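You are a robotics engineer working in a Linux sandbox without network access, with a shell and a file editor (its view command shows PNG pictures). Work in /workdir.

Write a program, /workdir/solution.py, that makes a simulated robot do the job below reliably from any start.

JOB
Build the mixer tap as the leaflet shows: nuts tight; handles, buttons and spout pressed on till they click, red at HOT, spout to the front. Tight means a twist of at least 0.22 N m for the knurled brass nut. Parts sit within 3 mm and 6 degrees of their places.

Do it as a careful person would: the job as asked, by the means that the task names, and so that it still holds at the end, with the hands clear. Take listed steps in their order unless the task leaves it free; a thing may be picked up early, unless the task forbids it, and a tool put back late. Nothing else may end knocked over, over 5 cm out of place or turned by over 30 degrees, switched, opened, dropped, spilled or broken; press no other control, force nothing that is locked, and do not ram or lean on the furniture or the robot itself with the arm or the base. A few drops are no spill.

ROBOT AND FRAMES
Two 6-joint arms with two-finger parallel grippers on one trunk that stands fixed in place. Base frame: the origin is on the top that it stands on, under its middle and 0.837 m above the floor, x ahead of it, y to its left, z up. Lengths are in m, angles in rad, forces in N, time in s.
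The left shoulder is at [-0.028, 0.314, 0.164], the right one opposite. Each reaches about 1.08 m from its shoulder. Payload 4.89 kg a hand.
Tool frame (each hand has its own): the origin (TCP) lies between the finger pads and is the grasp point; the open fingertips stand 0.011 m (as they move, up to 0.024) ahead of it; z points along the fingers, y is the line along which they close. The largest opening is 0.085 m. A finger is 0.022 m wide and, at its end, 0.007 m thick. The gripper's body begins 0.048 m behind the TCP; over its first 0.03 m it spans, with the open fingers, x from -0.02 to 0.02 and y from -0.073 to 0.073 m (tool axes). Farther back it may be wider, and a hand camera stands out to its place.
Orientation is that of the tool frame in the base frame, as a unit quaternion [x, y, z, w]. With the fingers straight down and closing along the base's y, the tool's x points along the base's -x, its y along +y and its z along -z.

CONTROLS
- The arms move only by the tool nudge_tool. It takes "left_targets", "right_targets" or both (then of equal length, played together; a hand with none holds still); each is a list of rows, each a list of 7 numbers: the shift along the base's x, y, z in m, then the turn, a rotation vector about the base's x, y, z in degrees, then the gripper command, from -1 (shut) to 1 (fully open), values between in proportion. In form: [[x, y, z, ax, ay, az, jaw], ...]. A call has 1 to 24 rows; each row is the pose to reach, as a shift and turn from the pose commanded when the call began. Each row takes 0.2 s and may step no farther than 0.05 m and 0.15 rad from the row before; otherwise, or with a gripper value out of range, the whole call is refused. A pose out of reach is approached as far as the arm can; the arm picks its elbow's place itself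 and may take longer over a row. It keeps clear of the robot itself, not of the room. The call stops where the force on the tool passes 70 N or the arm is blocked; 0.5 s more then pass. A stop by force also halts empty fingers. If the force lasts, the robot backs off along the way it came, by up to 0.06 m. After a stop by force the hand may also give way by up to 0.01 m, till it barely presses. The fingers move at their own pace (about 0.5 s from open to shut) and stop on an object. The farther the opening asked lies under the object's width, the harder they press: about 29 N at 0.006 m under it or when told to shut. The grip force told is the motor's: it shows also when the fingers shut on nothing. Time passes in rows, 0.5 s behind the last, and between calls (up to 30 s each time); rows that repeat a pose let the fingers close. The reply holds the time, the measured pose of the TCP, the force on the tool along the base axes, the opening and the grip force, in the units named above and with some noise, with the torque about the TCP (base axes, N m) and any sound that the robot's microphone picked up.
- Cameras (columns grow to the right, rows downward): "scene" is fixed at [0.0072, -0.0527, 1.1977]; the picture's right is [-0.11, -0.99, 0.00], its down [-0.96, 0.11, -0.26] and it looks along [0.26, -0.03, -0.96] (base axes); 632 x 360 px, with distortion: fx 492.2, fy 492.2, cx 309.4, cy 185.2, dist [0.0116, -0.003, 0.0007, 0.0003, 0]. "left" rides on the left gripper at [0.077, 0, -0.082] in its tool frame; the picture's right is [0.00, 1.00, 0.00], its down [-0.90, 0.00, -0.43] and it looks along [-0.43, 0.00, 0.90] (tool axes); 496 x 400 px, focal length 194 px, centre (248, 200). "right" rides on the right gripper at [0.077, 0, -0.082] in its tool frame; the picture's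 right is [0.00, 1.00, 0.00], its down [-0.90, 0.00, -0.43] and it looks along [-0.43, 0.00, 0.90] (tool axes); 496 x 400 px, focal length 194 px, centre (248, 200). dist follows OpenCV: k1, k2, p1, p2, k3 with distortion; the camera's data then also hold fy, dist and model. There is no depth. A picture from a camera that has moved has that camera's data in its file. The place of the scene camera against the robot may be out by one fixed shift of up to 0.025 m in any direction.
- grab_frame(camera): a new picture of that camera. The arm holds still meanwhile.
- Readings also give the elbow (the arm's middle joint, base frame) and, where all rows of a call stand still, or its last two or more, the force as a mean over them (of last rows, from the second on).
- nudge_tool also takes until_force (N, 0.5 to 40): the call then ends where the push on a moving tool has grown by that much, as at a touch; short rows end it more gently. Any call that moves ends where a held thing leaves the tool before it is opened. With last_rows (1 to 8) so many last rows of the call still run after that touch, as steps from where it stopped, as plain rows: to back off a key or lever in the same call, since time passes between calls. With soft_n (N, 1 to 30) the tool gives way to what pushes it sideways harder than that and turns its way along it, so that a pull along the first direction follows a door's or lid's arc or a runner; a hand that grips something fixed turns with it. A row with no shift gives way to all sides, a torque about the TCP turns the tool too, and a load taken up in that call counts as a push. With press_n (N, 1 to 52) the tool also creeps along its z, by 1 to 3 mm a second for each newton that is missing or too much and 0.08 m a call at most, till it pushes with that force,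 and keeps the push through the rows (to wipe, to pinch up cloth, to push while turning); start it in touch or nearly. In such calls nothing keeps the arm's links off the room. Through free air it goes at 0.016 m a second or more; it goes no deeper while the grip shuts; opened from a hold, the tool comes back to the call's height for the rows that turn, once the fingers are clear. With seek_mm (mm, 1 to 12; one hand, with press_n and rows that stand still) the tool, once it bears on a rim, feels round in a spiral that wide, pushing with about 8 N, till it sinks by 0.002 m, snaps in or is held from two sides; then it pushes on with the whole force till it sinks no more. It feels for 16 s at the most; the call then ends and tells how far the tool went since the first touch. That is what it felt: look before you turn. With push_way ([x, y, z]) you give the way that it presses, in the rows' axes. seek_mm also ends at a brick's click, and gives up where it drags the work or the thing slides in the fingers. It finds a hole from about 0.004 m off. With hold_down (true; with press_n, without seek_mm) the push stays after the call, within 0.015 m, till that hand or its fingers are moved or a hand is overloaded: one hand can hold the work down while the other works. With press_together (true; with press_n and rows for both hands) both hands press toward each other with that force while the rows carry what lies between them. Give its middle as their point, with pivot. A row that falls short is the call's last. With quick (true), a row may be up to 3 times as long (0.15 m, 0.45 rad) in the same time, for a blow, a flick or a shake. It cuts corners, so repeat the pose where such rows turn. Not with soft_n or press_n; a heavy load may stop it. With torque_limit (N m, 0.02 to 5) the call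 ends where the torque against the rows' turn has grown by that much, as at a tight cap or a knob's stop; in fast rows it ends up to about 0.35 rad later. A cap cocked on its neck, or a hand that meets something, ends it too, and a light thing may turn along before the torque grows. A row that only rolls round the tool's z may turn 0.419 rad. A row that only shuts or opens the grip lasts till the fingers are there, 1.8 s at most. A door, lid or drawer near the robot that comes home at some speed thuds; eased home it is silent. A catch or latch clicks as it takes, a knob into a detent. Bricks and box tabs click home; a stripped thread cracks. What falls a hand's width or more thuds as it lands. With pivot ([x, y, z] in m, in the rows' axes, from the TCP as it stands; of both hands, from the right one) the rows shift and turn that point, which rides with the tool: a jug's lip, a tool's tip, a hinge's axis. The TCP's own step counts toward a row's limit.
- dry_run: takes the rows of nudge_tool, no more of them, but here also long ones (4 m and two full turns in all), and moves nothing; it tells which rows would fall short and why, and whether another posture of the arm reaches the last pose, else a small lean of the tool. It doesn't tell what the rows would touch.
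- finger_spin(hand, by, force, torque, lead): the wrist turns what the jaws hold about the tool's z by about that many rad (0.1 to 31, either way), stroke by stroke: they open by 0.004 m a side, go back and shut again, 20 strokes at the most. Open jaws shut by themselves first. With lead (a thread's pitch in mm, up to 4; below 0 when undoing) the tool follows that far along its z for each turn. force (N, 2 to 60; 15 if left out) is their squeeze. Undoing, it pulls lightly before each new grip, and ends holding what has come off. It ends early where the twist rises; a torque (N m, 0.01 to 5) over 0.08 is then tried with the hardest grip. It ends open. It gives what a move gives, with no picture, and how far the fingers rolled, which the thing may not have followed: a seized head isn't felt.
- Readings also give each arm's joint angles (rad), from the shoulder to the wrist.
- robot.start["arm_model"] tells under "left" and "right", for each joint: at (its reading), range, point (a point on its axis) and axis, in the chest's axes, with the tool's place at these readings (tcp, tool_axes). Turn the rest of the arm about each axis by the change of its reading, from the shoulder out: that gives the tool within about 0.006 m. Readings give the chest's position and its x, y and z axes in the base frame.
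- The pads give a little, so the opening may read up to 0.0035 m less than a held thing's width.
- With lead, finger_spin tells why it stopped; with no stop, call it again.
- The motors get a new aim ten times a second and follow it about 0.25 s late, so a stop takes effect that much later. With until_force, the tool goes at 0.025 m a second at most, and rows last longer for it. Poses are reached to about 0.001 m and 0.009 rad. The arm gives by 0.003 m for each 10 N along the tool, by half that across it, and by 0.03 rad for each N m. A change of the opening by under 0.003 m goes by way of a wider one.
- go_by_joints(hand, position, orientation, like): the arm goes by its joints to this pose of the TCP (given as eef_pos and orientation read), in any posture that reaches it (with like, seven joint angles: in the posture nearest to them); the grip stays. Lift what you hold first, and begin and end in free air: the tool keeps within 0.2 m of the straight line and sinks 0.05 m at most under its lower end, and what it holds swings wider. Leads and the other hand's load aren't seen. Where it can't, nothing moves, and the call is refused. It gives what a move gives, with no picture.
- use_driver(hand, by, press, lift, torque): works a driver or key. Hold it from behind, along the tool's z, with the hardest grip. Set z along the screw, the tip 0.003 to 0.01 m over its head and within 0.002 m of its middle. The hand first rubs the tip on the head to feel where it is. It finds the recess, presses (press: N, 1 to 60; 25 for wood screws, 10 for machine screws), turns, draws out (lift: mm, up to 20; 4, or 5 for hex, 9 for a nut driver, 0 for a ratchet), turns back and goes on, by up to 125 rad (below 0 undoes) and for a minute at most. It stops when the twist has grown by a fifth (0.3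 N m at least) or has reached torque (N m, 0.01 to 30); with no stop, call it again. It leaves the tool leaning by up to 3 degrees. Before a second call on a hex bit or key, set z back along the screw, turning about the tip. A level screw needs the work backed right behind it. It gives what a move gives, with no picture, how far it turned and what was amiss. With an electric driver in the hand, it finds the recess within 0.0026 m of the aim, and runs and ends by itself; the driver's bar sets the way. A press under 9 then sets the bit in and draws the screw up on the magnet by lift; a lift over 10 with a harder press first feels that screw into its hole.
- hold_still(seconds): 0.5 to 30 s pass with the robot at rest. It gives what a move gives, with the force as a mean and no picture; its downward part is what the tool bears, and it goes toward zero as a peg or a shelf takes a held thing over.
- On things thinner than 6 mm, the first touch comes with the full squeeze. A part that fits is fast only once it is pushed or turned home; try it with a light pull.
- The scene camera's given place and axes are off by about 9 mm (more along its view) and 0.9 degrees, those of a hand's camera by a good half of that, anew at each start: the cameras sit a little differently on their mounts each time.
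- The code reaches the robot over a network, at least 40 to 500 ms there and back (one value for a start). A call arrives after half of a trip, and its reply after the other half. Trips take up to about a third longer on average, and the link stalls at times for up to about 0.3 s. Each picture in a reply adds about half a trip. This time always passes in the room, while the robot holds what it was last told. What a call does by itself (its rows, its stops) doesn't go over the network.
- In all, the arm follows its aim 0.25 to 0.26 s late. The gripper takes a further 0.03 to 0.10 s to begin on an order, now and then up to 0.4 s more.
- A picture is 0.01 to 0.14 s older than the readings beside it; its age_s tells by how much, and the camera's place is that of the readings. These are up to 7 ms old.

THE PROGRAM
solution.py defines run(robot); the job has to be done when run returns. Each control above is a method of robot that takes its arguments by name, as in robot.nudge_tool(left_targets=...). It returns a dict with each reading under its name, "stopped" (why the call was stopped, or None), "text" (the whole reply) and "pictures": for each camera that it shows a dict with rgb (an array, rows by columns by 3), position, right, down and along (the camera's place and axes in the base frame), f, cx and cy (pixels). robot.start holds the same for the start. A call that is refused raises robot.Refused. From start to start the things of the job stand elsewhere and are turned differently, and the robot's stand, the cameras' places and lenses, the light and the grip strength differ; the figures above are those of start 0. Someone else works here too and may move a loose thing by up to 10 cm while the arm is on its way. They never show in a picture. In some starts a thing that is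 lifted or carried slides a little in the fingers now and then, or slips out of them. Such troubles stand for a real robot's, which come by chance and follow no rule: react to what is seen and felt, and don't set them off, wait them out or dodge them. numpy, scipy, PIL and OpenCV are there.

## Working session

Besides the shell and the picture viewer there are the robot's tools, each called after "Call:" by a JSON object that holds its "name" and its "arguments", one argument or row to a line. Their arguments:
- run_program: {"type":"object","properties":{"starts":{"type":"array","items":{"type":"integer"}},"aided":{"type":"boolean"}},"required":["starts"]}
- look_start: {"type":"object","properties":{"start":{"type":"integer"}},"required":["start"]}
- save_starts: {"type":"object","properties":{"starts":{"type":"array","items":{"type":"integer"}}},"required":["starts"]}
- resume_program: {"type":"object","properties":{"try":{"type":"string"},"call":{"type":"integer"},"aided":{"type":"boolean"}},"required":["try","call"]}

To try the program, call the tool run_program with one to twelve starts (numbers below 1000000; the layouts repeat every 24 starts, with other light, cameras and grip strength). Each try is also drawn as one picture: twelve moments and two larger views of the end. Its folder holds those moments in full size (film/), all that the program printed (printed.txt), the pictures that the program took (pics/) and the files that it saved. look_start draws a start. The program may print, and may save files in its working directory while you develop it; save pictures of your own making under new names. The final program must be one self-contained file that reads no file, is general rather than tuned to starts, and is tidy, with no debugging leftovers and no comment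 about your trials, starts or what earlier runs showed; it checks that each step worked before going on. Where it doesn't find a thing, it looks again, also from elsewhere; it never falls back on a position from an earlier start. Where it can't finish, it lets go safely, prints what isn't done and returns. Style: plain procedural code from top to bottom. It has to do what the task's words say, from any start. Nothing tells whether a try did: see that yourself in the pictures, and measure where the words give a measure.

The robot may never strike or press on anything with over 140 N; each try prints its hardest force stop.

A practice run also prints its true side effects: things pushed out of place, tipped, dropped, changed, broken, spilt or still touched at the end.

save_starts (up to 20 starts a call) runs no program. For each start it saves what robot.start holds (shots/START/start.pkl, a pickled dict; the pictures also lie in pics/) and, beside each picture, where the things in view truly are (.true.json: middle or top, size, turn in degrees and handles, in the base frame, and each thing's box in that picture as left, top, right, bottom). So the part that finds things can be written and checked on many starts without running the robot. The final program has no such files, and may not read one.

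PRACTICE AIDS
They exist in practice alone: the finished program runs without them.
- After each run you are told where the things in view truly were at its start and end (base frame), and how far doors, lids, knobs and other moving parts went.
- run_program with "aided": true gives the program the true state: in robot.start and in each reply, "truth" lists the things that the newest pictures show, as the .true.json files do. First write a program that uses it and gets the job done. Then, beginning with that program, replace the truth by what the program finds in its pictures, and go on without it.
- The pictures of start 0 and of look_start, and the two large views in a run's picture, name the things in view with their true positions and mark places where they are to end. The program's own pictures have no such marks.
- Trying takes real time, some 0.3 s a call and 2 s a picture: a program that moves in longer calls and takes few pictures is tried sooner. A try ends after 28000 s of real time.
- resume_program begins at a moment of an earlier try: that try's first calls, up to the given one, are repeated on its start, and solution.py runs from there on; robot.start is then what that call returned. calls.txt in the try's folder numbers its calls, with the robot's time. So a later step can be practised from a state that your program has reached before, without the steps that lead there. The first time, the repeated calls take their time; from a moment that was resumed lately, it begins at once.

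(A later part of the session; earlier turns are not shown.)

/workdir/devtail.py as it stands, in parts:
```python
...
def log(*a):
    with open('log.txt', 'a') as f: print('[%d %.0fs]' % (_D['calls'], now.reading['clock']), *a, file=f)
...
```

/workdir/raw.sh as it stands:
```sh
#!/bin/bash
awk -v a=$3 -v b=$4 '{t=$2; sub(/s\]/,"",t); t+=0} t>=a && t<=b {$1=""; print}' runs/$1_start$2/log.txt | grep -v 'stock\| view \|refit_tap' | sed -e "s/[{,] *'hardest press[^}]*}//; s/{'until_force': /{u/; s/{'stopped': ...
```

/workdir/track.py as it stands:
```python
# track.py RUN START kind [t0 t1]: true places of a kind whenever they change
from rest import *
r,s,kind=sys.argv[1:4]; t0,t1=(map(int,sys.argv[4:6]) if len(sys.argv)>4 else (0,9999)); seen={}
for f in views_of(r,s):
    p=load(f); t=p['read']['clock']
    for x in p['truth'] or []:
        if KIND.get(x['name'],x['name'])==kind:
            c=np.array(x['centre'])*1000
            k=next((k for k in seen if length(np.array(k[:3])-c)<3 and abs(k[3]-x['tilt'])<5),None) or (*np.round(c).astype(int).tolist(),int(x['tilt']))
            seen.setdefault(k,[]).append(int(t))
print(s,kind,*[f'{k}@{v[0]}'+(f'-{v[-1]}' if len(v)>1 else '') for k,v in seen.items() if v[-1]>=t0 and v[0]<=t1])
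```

```bash
cd /workdir; grep -v "tilt 0 " /tmp/h.txt | cut -c1-120; grep "plan handle" runs/040_start736/log.txt | cut -c1-130; ./raw.sh 040 736 1365 1378 140
```

```text
035:326 1423s] left lean 110 [0,0]room tilt 154 TROUBLE the fingers did not get the ha
035:326 1497s] left lean 110 [0,0]room tilt 152 TROUBLE the fingers did not get the ha
035:326 1547s] left lean 110 [0,0]room tilt 153 TROUBLE the fingers did not get the ha
035:326 1595s] left lean 110 [0,0]room tilt 153 TROUBLE the fingers did not get the ha
035:326 1643s] left lean 110 [0,0]room tilt 153 TROUBLE the fingers did not get the ha
035:326 1691s] left lean 110 [0,0]room tilt 152 TROUBLE the fingers did not get the ha
035:326 1741s] left lean 110 [0,0.003]room tilt 152 TROUBLE the fingers did not get the ha
035:326 1793s] left lean 110 [0,0.003]room tilt 152 TROUBLE the fingers did not get the ha
035:329 1179s] right lean 135 [0.0035,0]room tilt 153 TROUBLE the fingers did not get the ha
035:329 1248s] right lean 135 [0.0035,0]room tilt 153 TROUBLE the fingers did not get the ha
035:329 1294s] right lean 135 [0.0035,0]room tilt 131 TROUBLE the fingers did not get the ha
035:329 1335s] right lean 135 [0.0035,0]room tilt 153 TROUBLE the fingers did not get the ha
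035:329 1407s] right lean 135 [0.0035,0]room tilt 153 TROUBLE the fingers did not get the ha
035:329 1450s] right lean 135 [0.007,0]room tilt 153 TROUBLE the fingers did not get the ha
037:336 1772s] left lean -135 [7.-3.] tilt 154 RELAY w17.8 SET DOWN handle [ 386. -175.9 25. ]
037:336 1859s] right lean 120 [3.5-3. tilt 153 RELAY w18.1 SET DOWN handle [ 350. -227.1 33.6]
037:338 1090s] right lean -135 [7.-9.] tilt 158 RELAY w17.8 SET DOWN handle [ 310.8 -296.8 24.3]
037:338 1288s] left lean 120 [3.5-3. tilt 153 RELAY w18.0 SET DOWN handle [ 285.7 -247.7 33.6]
037:338 1504s] left lean 120 [3.5-3. tilt 153 RELAY w18.1 SET DOWN handle [ 296. -241.7 33.6]
037:338 1720s] left lean -135 [3.50.] tilt 152 RELAY w18.1 SET DOWN handle [ 331.3 -359. 39.1]
037:338 1818s] right lean 120 [3.5-3. tilt 178 RELAY TROUBLE there is no clear way for the 
037:338 1818s] right lean -135 [3.50.] tilt 178 RELAY TROUBLE there is no clear way for the 
037:338 1818s] right lean -135 [3.50.] tilt 178 RELAY TROUBLE there is no clear way for the 
037:338 1818s] right lean -120 [7.-9.] tilt 178 RELAY TROUBLE there is no clear way for the 
037:338 1818s] right lean 135 [3.50.] tilt 178 RELAY TROUBLE there is no clear way for the 
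037:338 1818s] right lean 135 [0.0.] tilt 178 RELAY TROUBLE there is no clear way for the 
037:338 1818s] right lean 120 [3.5-3. tilt 178 RELAY TROUBLE there is no clear way for the 
037:338 1818s] right lean -135 [3.50.] tilt 178 RELAY TROUBLE there is no clear way for the 
037:338 1818s] right lean -135 [3.50.] tilt 178 RELAY TROUBLE there is no clear way for the 
037:338 1818s] right lean 135 [7.-6.] tilt 178 RELAY TROUBLE there is no clear way for the 
037:338 1818s] right lean -120 [7.-9.] tilt 178 RELAY TROUBLE there is no clear way for the 
037:339 1864s] right lean 180 [7.12.] tilt 160 RELAY TROUBLE the handle is not where it was
037:351 1799s] left lean 35 [0.0.] tilt 52 RELAY TROUBLE the handle is not where it was
037:354 1310s] right lean 7 [0.0.] tilt 42 RELAY w35.8 SET DOWN handle [ 397.3 -254.7 32.9]
037:356 1330s] right lean 35 [0.-6.] tilt 47 RELAY w44.7 SET DOWN handle [ 293.4 -228.6 27.9]
037:358 1649s] right lean 0 [0.0.] tilt 41 RELAY w35.8 SET DOWN handle [ 398. -156. 31.7]
038:481 1541s] left lean 0 [0.0.] tilt 29 RELAY w36.0 SET DOWN handle [ 242. -204. 31.7]
038:486 1735s] right lean 0 [0.0.] tilt 50 RELAY w35.7 SET DOWN handle [ 362. -144. 31.7]
[710 1255s] plan handle right lean 7 [0. 0.] open 51 tilt 0 [ 377.7 -391.6   10. ] world 7 7 seat
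[743 1310s] plan handle right lean 25 [3.5 3. ] open 45 tilt 0 [ 377.7 -490.8   10. ] world 25 25 seat
[767 1354s] plan handle right lean -25 [3.5 0. ] open 45 tilt 0 [ 378.9 -495.    10. ] world -25 -25 seat
[801 1414s] plan handle right lean 0 [0. 0.] open 51 tilt 0 [ 377.1 -159.3    0. ] world -0 -0 seat
1365s] R 14 {u5} [378.8 -503.3 54.5] F [1.0 0.2 -0.6] w 0.0453
1366s] R 3 {u5} [379.5 -502.8 44.1] F [-0.6 -0.3 0.2] w 0.0453
1367s] R 2 [378.4 -502.5 44. ] F [-0.1 0.5 0.0] w 0.0453
1368s] R 2 [379.6 -502.1 43.9] F [0.4 -0.6 -0.6] w 0.0453
1369s] R 2 [379.7 -502.1 44. ] F [0.5 0.3 -1.2] w 0.0453
1370s] R 2 [379.7 -502.1 43.9] F [-0.1 -0.6 0.1] w 0.0453
1372s] R 2 [379.6 -502.3 45.4] F [-0.7 1.5 7.9] w 0.0344
1374s] R 5 [378. -501.3 63.4] F [-0.3 0.1 -0.2] w 0.0185
1374s] TROUBLE a part has slid in the fingers
1374s] R 1 [377.8 -501. 88.1] F [-0.4 0.1 -0.7] w 0.0185
1374s] PUT ASIDE
1374s] SET DOWN handle [379.5 -159.2 55.7]
```

```bash
cd /workdir; ./raw.sh 040 732 200 1100 150 | grep "p14\|refit_load\|TROUB\|TOPPLE\|guide\|plan\|=====\|SET\|PLACED" | sed 's/[RL] 6 {p14.0} \[[^]]*\]//; s/ w 0.0[0-9]*//; s/ F \[[^]]*\]//; s/foot //g; s/^[0-9]*s\]  *\[/[/' | awk '/^\[/{printf "%s", $0; n++; next} {if(n)print ""; n=0; print}' | cut -c1-420; python3 track.py 040 732 seal | cut -c1-900
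```

```text
210s] PLACED seal TRUTH-est [-1.6 1.8 6. ] tilt 80 yaw -111.0
210s] ===== cartridge 1
210s] plan cartridge R lean 7 [0. 0.] open 32 tilt 0 [255.6 -528. 0. ] world 7 7 seat
251s] refit_load False [0. 0. 0.] turn [0. 0. 0.] TRUTH-est [0.4 1.1 -0.4] tilt 1 yaw -31.0
251s] guide 0.72 socket top-socket [-0.3 0.1 0. ] sealshows True
[-1.1 0.8 55.8][-0.1 -0.6 47.8]
271s] PLACED cartridge TRUTH-est [0.5 0.5 -0.3] tilt 0 yaw -31.0
271s] ===== cartridge 3
271s] plan cartridge L lean 7 [0. 3.] open 32 tilt 0 [201.4 -249. 0. ] world 7 7 seat
309s] refit_load False [0. 0. 0.] turn [0. 0. 0.] TRUTH-est [-0.9 0.7 0.4] tilt 0 yaw -69.0
309s] guide 0.77 socket top-socket [0.5 0.1 0. ] sealshows True
[0.8 -0.5 58.8]
321s] TOPPLE [-0.0973 -0.9953 0. ]
[1.9 -0.8 59. ]
330s] TOPPLE [-0.2417 -0.9703 0. ]
[0.1 -1.1 59.1]
340s] TOPPLE [0.9103 -0.414 0. ]
[0.9 -1.5 58.9]
348s] TOPPLE [0.7504 0.661 0. ]
[0.9 -1.5 59. ]
358s] TOPPLE [-0.1315 -0.9913 0. ]
[1.7 -0.8 58.8][2.3 -1.5 58.8][1. 0.1 58.8][1.3 -0.4 58.8][2.4 0.1 59. ][1.3 -0.4 58.9][3.3 -2.2 58.6][1.2 0.5 58.9][-1.1 -2.3 58.7][2.1 0.4 58.7][-1. 0.7 58.6][2.1 -1.5 58.6][1.3 2.7 58.6][-1. -0.5 58.5][2.9 0.6 58.5][-0.2 2.7 58.5][0.6 -2.4 58.6][3. 1.3 58.5][-1.3 0.9 58.4][2.6 -2.9 58.2][1.3 1.8 58.3]
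456s] TROUBLE the cartridge does not go down to its seat
456s] ===== cartridge 3
459s] refit_load False [0. 0. 0.] turn [0. 0. 0.] TRUTH-est [-0.1 1. 1.2] tilt 4 yaw -70.0
459s] guide 0.77 socket top-socket [0.6 -0.1 0. ] sealshows True
[0.3 -1. 58.3]
470s] TOPPLE [0.8978 -0.4404 0. ]
[1. -0.2 58.5]
480s] TOPPLE [0.9798 -0.2002 0. ]
[0.2 -0. 58.5]
490s] TOPPLE [0.9957 0.0923 0. ]
[0.8 -1.7 58.3]
500s] TOPPLE [0.6549 -0.7557 0. ]
[0.3 -1.6 58.4]
510s] TOPPLE [0.993 -0.1179 0. ]
[0.3 -0.2 58.6][0.6 0.9 58.6][0.1 1.2 58.6][1. -0.3 58.4][2.2 0.5 58.6][-0. -0.2 58.5][2.5 -1.4 58.4][0.1 1.8 58.7][-0.8 -1.6 58.5][1.3 0.4 58.3][-0.1 0.2 58.5][2.3 -2.5 58.3][2.2 1.2 58.2][-0.4 -1.2 58.2][4. -1.8 57.9][0.5 1.1 57.5][1.1 -3.8 57.7][3.7 1.2 57.5][-1.5 -0. 57.4][1.9 -2.4 57.3][1.1 3. 57.5]
607s] TROUBLE the cartridge does not go down to its seat
608s] ===== cartridge 3
611s] refit_load False [0. 0. 0.] turn [0. 0. 0.] TRUTH-est [-0.5 1.4 2. ] tilt 1 yaw -71.0
611s] guide 0.79 socket top-socket [0.5 -0.1 0. ] sealshows True
[1. -1. 57.5]
622s] TOPPLE [0.9641 -0.2656 0. ]
[0.6 -0.1 57.5]
633s] TOPPLE [0.5941 0.8044 0. ]
[0.7 -0.6 57.2][1.5 -0.3 57.4][1.1 -0. 57.5]
651s] TOPPLE [0.9852 -0.1711 0. ]
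[0.5 -0.6 57.3][1. -1.3 57.5][0.9 -0.1 57.3][-1.3 -0.9 57.2][2.4 -0.8 57.3][0.3 -0. 57.2][0.5 -2.3 57.4][2.6 -1.1 57.3][0.2 0.9 57.3][1.8 -1.9 57.1][1.3 0.9 57.2][-1.4 -1.1 57.3][2.4 -0.1 57.2][-0.2 0.4 57.2][1.2 -3. 57.1][3.2 1.1 57.3][-1.7 -0.4 57. ][1.6 -2.7 57.1][-0.2 2. 57.1][-1.1 -2.3 57.1][2.9 0.2 56.9]
749s] TROUBLE the cartridge does not go down to its seat
750s] SET DOWN cartridge [253.3 -130.1 40.5]
783s] ===== cartridge 3
783s] plan cartridge L lean 0 [0. 0.] open 32 tilt 0 [252. -131. 0.] world -0 -0 seat
801s] refit_load False [0. 0. 0.] turn [0. 0. 0.] TRUTH-est [0.4 0.5 0.3] tilt 0 yaw -71.0
801s] guide 0.80 socket top-socket [0.4 -0.1 0. ] sealshows True
[1.3 -2. 58.9]
809s] TOPPLE [0.7703 -0.6377 0. ]
[-0.2 -0.5 59.3]
819s] TOPPLE [0.4392 -0.8984 0. ]
[0.2 -0.7 59.1]
829s] TOPPLE [-0.9921 0.1254 0. ]
[0.5 -1.6 59. ]
839s] TOPPLE [0.1105 0.9939 0. ]
[1.2 -1.3 59. ]
849s] TOPPLE [0.3202 -0.9473 0. ]
[-0.4 -0.3 59.4][-0.3 -0.7 59.1][-0.2 0.5 58.9][0.6 -2.5 59.1][1.6 0.1 59.1][-0.6 -0.7 59.1][1. -0.9 59. ][0.2 2. 59.2][-0.9 -0.7 59. ][2.1 0.1 58.9][-1.1 0.5 59.1][1.4 -1.2 58.9][1.9 2.1 59. ][-0.7 -1. 59. ][3.5 -2.3 58.9][-0.1 0. 59. ][0.7 -4.1 59. ][2.4 1.1 58.9][-1.5 -0.5 58.9][1.7 -2.7 58.7][-0.6 2.5 59. ]
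946s] TROUBLE the cartridge does not go down to its seat
946s] ===== cartridge 3
949s] refit_load False [0. 0. 0.] turn [0. 0. 0.] TRUTH-est [0.5 0.3 -0. ] tilt 1 yaw -71.0
949s] guide 0.78 socket top-socket [0.4 -0.1 0. ] sealshows True
[1.1 0.1 58.9]
960s] TOPPLE [0.8868 -0.4622 0. ]
[-1. -0.8 58.8]
970s] TOPPLE [-0.1012 0.9949 0. ]
[0.5 -0.1 47.6]
987s] PLACED cartridge TRUTH-est [0.4 1.1 -0.3] tilt 0 yaw -71.0
987s] ===== riser 2
987s] plan riser L lean 0 [0. 0.] open 29 tilt 0 [442.3 -330.4 10. ] world -0 -0 seat
1011s] refit_load False [0. 0. 0.] turn [0. 0. 0.] TRUTH-est [-0.8 0.4 -0.3] tilt 0 yaw -90.0
1011s] guide 0.72 socket top-socket [0.2 0.5 0. ] sealshows True
[1.5 0. 48.2]
1042s] PLACED riser TRUTH-est [0.1 -0.1 0. ] tilt 0 yaw -90.0
1042s] ===== nut 1
1042s] plan nut L lean 0 [0. 0.] open 49 tilt 0 [439.7 -21.3 0. ] world -0 -0 seat
1067s] refit_load False [0. 0. 0.] turn [0. 0. 0.] TRUTH-est [0.2 -0.6 -0.2] tilt 1 yaw 36.0
1067s] guide 0.82 cartridge top-socket [-0.2 0.8 0. ] TRUTH-est [0. -0.1 -0.3] tilt 0 yaw -31.0
1092s] PLACED nut TRUTH-est [-0.3 -0.3 -0.5] tilt 0 yaw 37.0
1092s] ===== tighten 1
732 seal (247, -235, 22, 0)@12-116 (247, -295, 22, 0)@12-147 (247, -355, 22, 0)@12-178 (183, -4, 80, 1)@130 (191, 24, 45, 0)@143-2125 (236, -36, 81, 2)@162 (257, -16, 49, 33)@173-196 (303, -75, 81, 7)@196 (257, -16, 45, 0)@210-2125 (321, -51, 51, 80)@210-309 (324, -54, 51, 89)@458-949 (322, -52, 45, 180)@987-2125
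```

```bash
cd /workdir; f(){ ./raw.sh 040 $1 $2 $3 170 | grep -v "^[0-9]*s\] [RL] [0-9]* [\[{]\|hold_" | grep -i "cover\|TROUB\|SURVEY\|perch" | head -$4; python3 track.py 040 $1 cover | cut -c1-420; }; f 726 1250 1560 14; f 737 1036 1300 18; f 729 1285 1365 12
```

```text
1253s] PERCHED None
1253s] ===== cover 1
1253s] plan cover R lean 0 [0. 0.] open 58 tilt 0 [493.6 -517.8 0. ] world -0 -0 seat
1274s] colour 0.79 score 0.14 cover
1328s] colour 0.76 score 0.59 cover
1328s] shows_seated True cover 1 score 0.59 dz 0.2 col 0.76
1328s] PLACED cover TRUTH-est [-0.6 -0.1 0. ] tilt 0 yaw -12.0
1356s] PERCHED None
1356s] ===== cover 3
1356s] SURVEY
1454s] colour 0.55 score 0.58 cover
1454s] colour 0.63 score 0.14 cover
1454s] colour 0.60 score 0.20 cover
1454s] colour 0.64 score 0.72 cover
726 cover (193, -473, 22, 15)@14-1622 (494, -517, 17, 0)@14-1274 (261, -49, 170, 1)@1300 (252, -78, 63, 0)@1328-2139 (350, -155, 17, 0)@1652-1675 (196, 32, 137, 0)@1698 (196, 63, 63, 0)@1725-2139
1036s] ===== cover 1
1036s] plan cover R lean 105 [3.5 -6. ] open 58 tilt 105 [449.5 -65.1 38.2] world -0 27 ('RELAY' array([301.7 -263.5 39.5]))
1045s] TROUBLE the cover is not where it was
1068s] colour 0.06 score 0.64 cover
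1068s] colour 0.19 score 0.64 cover
1068s] colour 0.20 score 0.23 cover
1068s] colour 0.06 score 0.23 cover
1068s] colour 0.21 score 0.21 cover
1068s] colour 0.92 score 0.21 cover
1068s] colour 0.05 score 0.21 cover
1068s] colour 0.59 score 0.21 cover
1068s] colour 0.93 score 0.17 cover
1068s] colour 0.05 score 0.19 cover
1068s] colour 0.07 score 0.19 cover
1068s] colour 0.72 score 0.19 cover
1068s] colour 0.71 score 0.60 cover
1068s] found 4 [('1.37' 'cover' 499 -328 22 105 'TRUTH-est [2. -39.2 -4.8] tilt 0 yaw -76.0') ('0.71' 'cover' 286 85 22 105 'TRUTH-est [214.9 -451.5 -4.8] tilt 0 yaw -76.
1068s] nearest (('cover' 499 -328 22 105) 'TRUTH-est [2. -39.2 -4.8] tilt 0 yaw -76.0')
737 cover (501, -367, 17, 0)@13-1091 (510, -531, 17, 0)@13-1335 (288, -251, 17, 0)@1119-1142 (402, 6, 138, 0)@1158 (410, -23, 65, 0)@1181-1742 (358, -193, 139, 0)@1352 (379, -171, 63, 0)@1383-1742
1290s] colour 0.78 score 0.61 cover
1290s] shows_seated True cover 1 score 0.61 dz 1.2 col 0.78
1290s] PLACED cover TRUTH-est [1.1 0. 0. ] tilt 0 yaw -134.0
1290s] ===== cover 3
1290s] plan cover L lean 0 [0. 0.] open 58 tilt 0 [501.8 -335.1 0. ] world -0 -0 seat
1296s] TROUBLE the cover is not where it was
1311s] colour 0.84 score 0.81 cover
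1311s] colour 0.84 score 0.25 cover
1311s] found 4 [('1.66' 'cover' 445 -695 17 0 'TRUTH-est [88.5 279. 0. ] tilt 0 yaw 148.0') ('1.38' 'cover' 533 -416 17 0 'TRUTH-est [0.4 -0.2 0. ] tilt 0 yaw 148.0')]
1311s] ===== cover 3
1311s] plan cover R lean 0 [0. 0.] open 58 tilt 0 [444.4 -695. 0. ] world -0 -0 seat
1327s] TROUBLE the cover is not where it was
729 cover (352, -213, 27, 0)@12-1244 (502, -335, 17, 0)@12-350 (533, -416, 17, 0)@369-1350 (266, -2, 178, 0)@1263 (239, 7, 63, 0)@1290-1842 (413, 10, 137, 0)@1372 (389, -4, 63, 0)@1400-1842
```

```bash
cd /workdir; sed -n '/^def measure/,$p' src/h_find.py; sed -n '38,97p;113,130p' src/i_look.py; grep -n "^RESTS" -B1 -A10 src/h_find.py
```

```text
def measure(views, part, others, blurs=(2, 1.5, 1, 0.7)):
    """A loose part's pose by the views and how well that fits them; at rest on its support where that fits as well."""
    spins, choices = [] if is_round(part) else [part.axes[:, 2]], []
    if 45 * DEG < tilt_of(part.axes) < 160 * DEG:
        (part,), score = fit(views, [part], [EX, EY], [UP], others, (3, *blurs))
        choices.append((score, part))
    (free,), score = fit(views, [part], [EX, EY, UP], [*part.axes.T[:2], *spins], others, blurs)
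    choices.append((score - 0.04, upended(free) if part.kind in REVERSIBLE and free.axes[2, 2] < 0 else free))
    if max(abs(part.axes[2, 2]), abs(free.axes[2, 2])) > np.cos(20 * DEG):
        axes = turn(UP * bearing(free.axes[:, 0])) if spins else np.eye(3)
        origin = level(middle_of(free) - axes @ part.shape.middle)
        upright = thing(part.kind, origin + support_height(part.kind, origin) * UP, axes)
        choices.append(right_way_up(views, upright, others, blurs[-3:])[::-1])
    score, part = max(choices, key=lambda choice: choice[0])
    return part, score


def overlap(part, others):
    """Whether the part would reach into any of the others."""
    points = balls_of([part])[:, :3]
    points = np.vstack([points, (points + middle_of(part)) / 2])
    return any(inside(other.shape, (points - other.origin) @ other.axes, 0.0015).mean() > 0.04
               or other.kind == part.kind and length(middle_of(other) - middle_of(part)) < 0.016 for other in others)


def times_doubted(part):
    return sum(each.kind == part.kind and length(middle_of(each) - middle_of(part)) < 0.015 for each in now.mirages)


def sureness(views, part, score):
    """Over 1 where the edges and the colour speak for the part and it can be where it seems to be."""
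    edges, colour = LEAST_LIKENESS[part.kind]
    balls, dots = balls_of([part]), now.tap[0].origin + np.array([RED_DOT, BLUE_DOT]) @ now.tap[0].axes.T
    clearances = balls[:, 2] - balls[:, 3] - ground_height(balls[:, :3])
    if np.percentile(clearances, 2) < -0.0045 or part.kind in ON_PEDESTALS and length(level(dots - middle_of(part))).min() < 0.008:
        return 0.0
    floats = clearances.min() > 0.0035 and ball_gap(balls[None, :, :3], balls[:, 3], balls_of(things()))[0] > 0.006
    remote = max(min(length(level(middle_of(part) - slab.origin)) for slab in (now.tray, now.tap[0])) - 0.25, 0)
    odds = 0.6 ** floats * 0.85 ** times_doubted(part) * 0.95 ** (tilt_of(part.axes) > 125 * DEG) * (1 - 0.7 * remote)
    return odds * score / edges * min(1, colour_match(views, part) / colour) ** 2


def candidates(views, kind, count, where, tilt, yaws):
    """Likely poses of parts that rest with this tilt and one of these headings, each with its sureness."""
    heights = support_height(kind, CELLS)
    poses = [resting(kind, tilt * DEG, yaw) for yaw in yaws]
    maps, found = np.array([edge_map(views, pose, where, heights) for pose in poses]), []
    guesses = [(poses[maps[:, cell[0], cell[1]].argmax()], cell) for cell in peaks(maps.max(0), count + 12, 0.015)]
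    guesses = [shifted(pose, CELLS[cell] + heights[cell] * UP - level(middle_of(pose))) for pose, cell in guesses]
    guesses = [guess for guess in guesses if not overlap(guess, things())
               and colour_match(best_views(views, middle_of(guess)), guess) > 0.5 * LEAST_LIKENESS[kind][1]]
    for guess in guesses[:count + 2]:
        near = best_views(views, middle_of(guess))
        part, score = measure(near, guess, things())
        found.append((sureness(near, part, score), part))
    return found


def find_parts(views, kind, count, where):
    """What may be parts of this kind in these cells, each with its sureness, the surest first; the search ends with so many sure ones."""
    if kind in COLOURS:
        where = where & (maximum_filter(np.max([colour_map(views, kind, height) for height in (0.008, 0.017, 0.026)], 0), 5) > 0.3)
    searches = [(where, tilt, np.arange(0, 360, step) * DEG) for tilt, step in RESTS[kind]]
    if kind in ("riser", "spout", "handle"):
        yaws = {"riser": [0], "spout": range(0, 360, 90), "handle": range(0, 90, 15)}[kind]
        searches.insert(0, (where & on_slab(now.tray, CELLS), 0, bearing(now.tray.axes[:, 0]) + np.array(yaws) * DEG))
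    found, doubtful = [], where
    for cells, tilt, yaws in searches:
        found += candidates(views, kind, count, cells & doubtful, tilt, yaws)
        chosen = []
        for sure, part in sorted(found, key=lambda pair: -pair[0]):
            if sure > 0.7 and not overlap(part, things() + [part for _, part in chosen]):
                chosen.append((sure, part))
        if len(chosen) >= count and chosen[count - 1][0] > 1.1:
            doubtful = np.any([(length(level(CELLS - middle_of(part))) < 0.025) & (sure < 1.3 or is_lying(part)) for sure, part in chosen[:count]], 0)
        if not doubtful.any():
            break
    return chosen


def likeliest_rest(views, part, score):
    """The part with its sureness; for a lying one, another way to rest at its place if that is surer."""
    sure = sureness(views, part, score)
    rivals = find_parts(views, part.kind, 1, length(level(CELLS - middle_of(part))) < 0.018) if is_lying(part) else []
    return rivals[0] if rivals and rivals[0][0] > sure + 0.04 else (sure, part)
def take_stock(views, bar, place=None):
    """Measures anew the loose parts that the views show, all or those near a place, and takes in missing ones that are surer than the bar.

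    Away from the place the bar is higher. Gives the hunches: what looks like a missing part, but not surely enough.
    """
    def is_near(part):
        return place is None or length(level(middle_of(part) - place)) < 0.1

    sight, hunches = sum(cell_worth(view) for view in views), []
    for part in now.loose:
        middle = middle_of(part)
        if at_cells(sight, middle[None])[0] > 1.2 and is_near(part):
            now.loose, near = without(now.loose, part), best_views(views, middle)
            sure, part = likeliest_rest(near, *measure(near, part, things()))
            now.loose += [part] * bool(sure > 0.9)
    open_top = (room_gap(CELLS + 0.01 * UP) > 0) & (length(CELLS[..., None, :] - trunk_balls()[[0, 4, 8], :3]).min(-1) > 0.08)
    for kind in filter(missing, RESTS):
        found = [(sure - (bar if is_near(part) else 1.2), part) for sure, part in find_parts(views, kind, missing(kind), (sight > 0.3) & open_top)]
        found.sort(key=lambda pair: -pair[0])
        now.loose += [part for surplus, part in found if surplus > 0][:missing(kind)]
        hunches += [part for surplus, part in found if surplus <= 0][:3]
    return hunches


def survey(earlier=()):
    """Looks over the whole top with both hands' cameras, then closely at each hunch.

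    The first time, it also finds how the cameras sit, and the leaflet.
    """
    views = {hand: look_over(hand) for hand in ([now.busy] if now.load else ["right", "left"])}
    if not now.tint:
        points, tint = [], {}
        for hand in HANDS:
            now.mount[hand], matched = calibrate(views[hand])
            tint[hand] = counter_tint([correct_view(view, now.mount[hand]) for view in views[hand]])
            points.append(matched)
        now.tint, now.leaflet = tint, find_leaflet(np.vstack(points))
    views = sum(views.values(), list(earlier))
    if not now.tray or not refit_tray(views):
        now.tray = find_tray(views)
    if not now.tap:
        now.side_wall = max(NEAREST_SIDE_WALL, min(now.tray.origin[1], now.leaflet[0][1] - 0.2) + SIDE_WALL_TO_TRAY)
        now.tap = find_body(views)
    elif not refit_tap(best_views(views, now.tap[0].origin)):
        now.tap = moved_with(now.tap, now.tap[0], find_body(views)[0])
    for hunch in take_stock(views, 1.0):
        close = views_round(middle_of(hunch)) if missing(hunch.kind) else []
        if close:
            take_stock(close, 0.9, middle_of(hunch))


def look_again(place, views):
    """Takes stock of a place by these views of it; if a thing is then missing, looks over the whole top."""
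    near = lambda part, reach: length(level(part.origin - place)) < reach
    if views and (not near(now.tray, 0.2) or refit_tray(views)) and (not near(now.tap[0], 0.15) or refit_tap(views)):
        take_stock(views, 0.97, place)
        if not any(map(missing, RESTS)):
            return
    survey(views)


def views_round(place, count=4):
    """Views of a place from several sides, by whichever hand gets there."""
    views, yaws = [], bearing(now.aim[now.busy][1][:, 0]) + np.pi + np.array([0, 90, 180, 270, 45, 135, 225, 315]) * DEG
    for hand, (back, height), yaw in itertools.product([now.busy] + [other(now.busy)] * (not now.load), [(0.04, 0.15), (0.09, 0.2)], yaws):
        tcp, tool = level(place) - back * heading(yaw) + max(height, place[2] + 0.08) * UP, pointing(yaw)
        joints = joints_for(hand, tcp, tool)[None]
        if len(views) < count and joints[0, 2] > 0.6 and room_for(hand, joints, FULL_OPENING, [])[0] > 0.015:
            views += views_from(hand, tcp, tool)
    return views
22-# How each kind of part may rest, likeliest first: its tilt and the step between the headings to try (degrees).
23:RESTS = {"seal": [(0, 360), (90, 36)], "red button": [(0, 360), (180, 360), (90, 30)], "blue button": [(0, 360), (180, 360), (90, 30)],
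24-         "nut": [(0, 360), (25, 45), (180, 360), (90, 30)], "cartridge": [(0, 360), (101.5, 15), (77.5, 15)],
25-         "collar": [(0, 360), (25, 45), (90, 36)], "riser": [(0, 360), (93, 8)], "spout": [(0, 10), (92, 10), (-92, 10)],
26-         "handle": [(0, 52), (49.5, 15), (153, 15)], "spring": [(0, 360), (90, 24)], "cover": [(0, 360), (20, 45), (180, 360), (105, 30)]}
27-HOLE_SHADE = 0.32
28-ON_PEDESTALS, REVERSIBLE = ("seal", "red button", "blue button"), ("seal", "collar", "spring")
29-LEAST_LIKENESS = {"seal": (0.6, 0.4), "red button": (0.6, 0.3), "blue button": (0.5, 0.25), "nut": (0.58, 0.3), "cartridge": (0.45, 0.35),
30-                  "collar": (0.55, 0.25), "riser": (0.46, 0.35), "spout": (0.45, 0.5), "handle": (0.39, 0.6), "spring": (0.44, 0.65),
31-                  "cover": (0.42, 0.7)}  # of a part's edges and of its colour
32-
33-
```

```bash
cd /workdir; cat > t96.py <<'E'
import glob,re,sys,numpy as np
for d in sorted(sum((glob.glob(f'runs/{r}_start*') for r in sys.argv[1:]),[])):
    L=open(d+'/log.txt').read().split('surveyed')[0]; o=[]
    for m in re.finditer(r"\('([\d.]+)', '([a-z ]+)', (\S+), (\S+), (\S+), (\d+), '(?:TRUTH-est \[(.*?)\] tilt (\d+))?",L):
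        e=np.linalg.norm(np.array(m[7].split(),float)) if m[7] else -1
        if (e>6 and float(m[1])>0.98) or (0<=e<=6 and float(m[1])<1.05) : o.append(f"{'FALSE' if e>6 else 'weak'} {m[2]} {m[1]} ({m[3]},{m[4]}) t{m[6]}"+(f' e{e:.0f}' if e>6 else f'/{m[8]}'))
    print(d[-3:],re.findall(r'(\d+)s\]',L)[-1],o)
E
python3 t96.py 039 040; grep -m3 "found.*cover" runs/040_start737/log.txt | cut -c1-330; grep -m2 "found.*cover" runs/040_start726/log.txt | cut -c1-330
```

```text
600 93 []
602 85 []
603 83 []
604 81 []
611 83 []
615 104 []
618 96 []
619 85 []
620 83 []
621 93 ['FALSE cover 1.26 (435,228) t105 e423', 'FALSE cover 1.07 (319,-77) t105 e187']
622 94 []
623 81 []
721 86 []
725 86 []
726 257 ['weak cover 0.99 (194,-473) t13/15', 'FALSE cover 1.00 (311,-529) t114 e131', 'weak cover 0.82 (193,-473) t15/15', 'FALSE cover 1.13 (285,-207) t28 e282', 'weak cover 0.97 (193,-473) t15/15']
727 84 []
728 88 []
729 89 []
730 96 ['weak cover 1.03 (506,-224) t0/0']
732 84 []
733 80 []
734 82 []
736 88 []
737 82 ['FALSE cover 1.22 (433,-61) t105 e313', 'FALSE cover 1.05 (418,-144) t105 e239']
[55 82s] found 17 [('1.22', 'cover', 433, -61, 34, 105, 'TRUTH-est [  67.6 -305.5  -16.8] tilt 0 yaw -76.0'), ('1.14', 'cover', 501, -367, 17, 0, 'TRUTH-est [ 0.1 -0.4  0. ] tilt 0 yaw -76.0'), ('1.05', 'cover', 418, -144, 34, 105, 'TRUTH-est [  83.2 -223.2  -16.8] tilt 0 yaw -76.0')]
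[641 1068s] found 4 [('1.37', 'cover', 499, -328, 22, 105, 'TRUTH-est [  2.  -39.2  -4.8] tilt 0 yaw -76.0'), ('0.71', 'cover', 286, 85, 22, 105, 'TRUTH-est [ 214.9 -451.5   -4.8] tilt 0 yaw -76.0')]
[735 1233s] found 4 [('1.19', 'cover', 510, -531, 17, 0, 'TRUTH-est [0.3 0.1 0. ] tilt 0 yaw 161.0')]
[56 101s] found 17 [('1.15', 'cover', 494, -518, 17, 0, 'TRUTH-est [0.3 0.8 0. ] tilt 0 yaw -87.0'), ('0.99', 'cover', 194, -473, 22, 13, 'TRUTH-est [-0.5  0.3 -0.1] tilt 15 yaw 179.0'), ('0.97', 'cover', 431, 232, 17, 0, 'TRUTH-est [-238.  -704.9    5. ] tilt 15 yaw 179.0')]
[72 166s] found 4 [('1.00', 'cover', 311, -529, 18, 114, 'TRUTH-est [-117.7   56.2    4.4] tilt 15 yaw 179.0'), ('0.82', 'cover', 193, -473, 22, 15, 'TRUTH-est [-0.3  0.2  0.4] tilt 15 yaw 179.0'), ('0.71', 'cover', 133, -618, 17, 0, 'TRUTH-est [ 60.4 145.4   5. ] tilt 15 yaw 179.0')]
```

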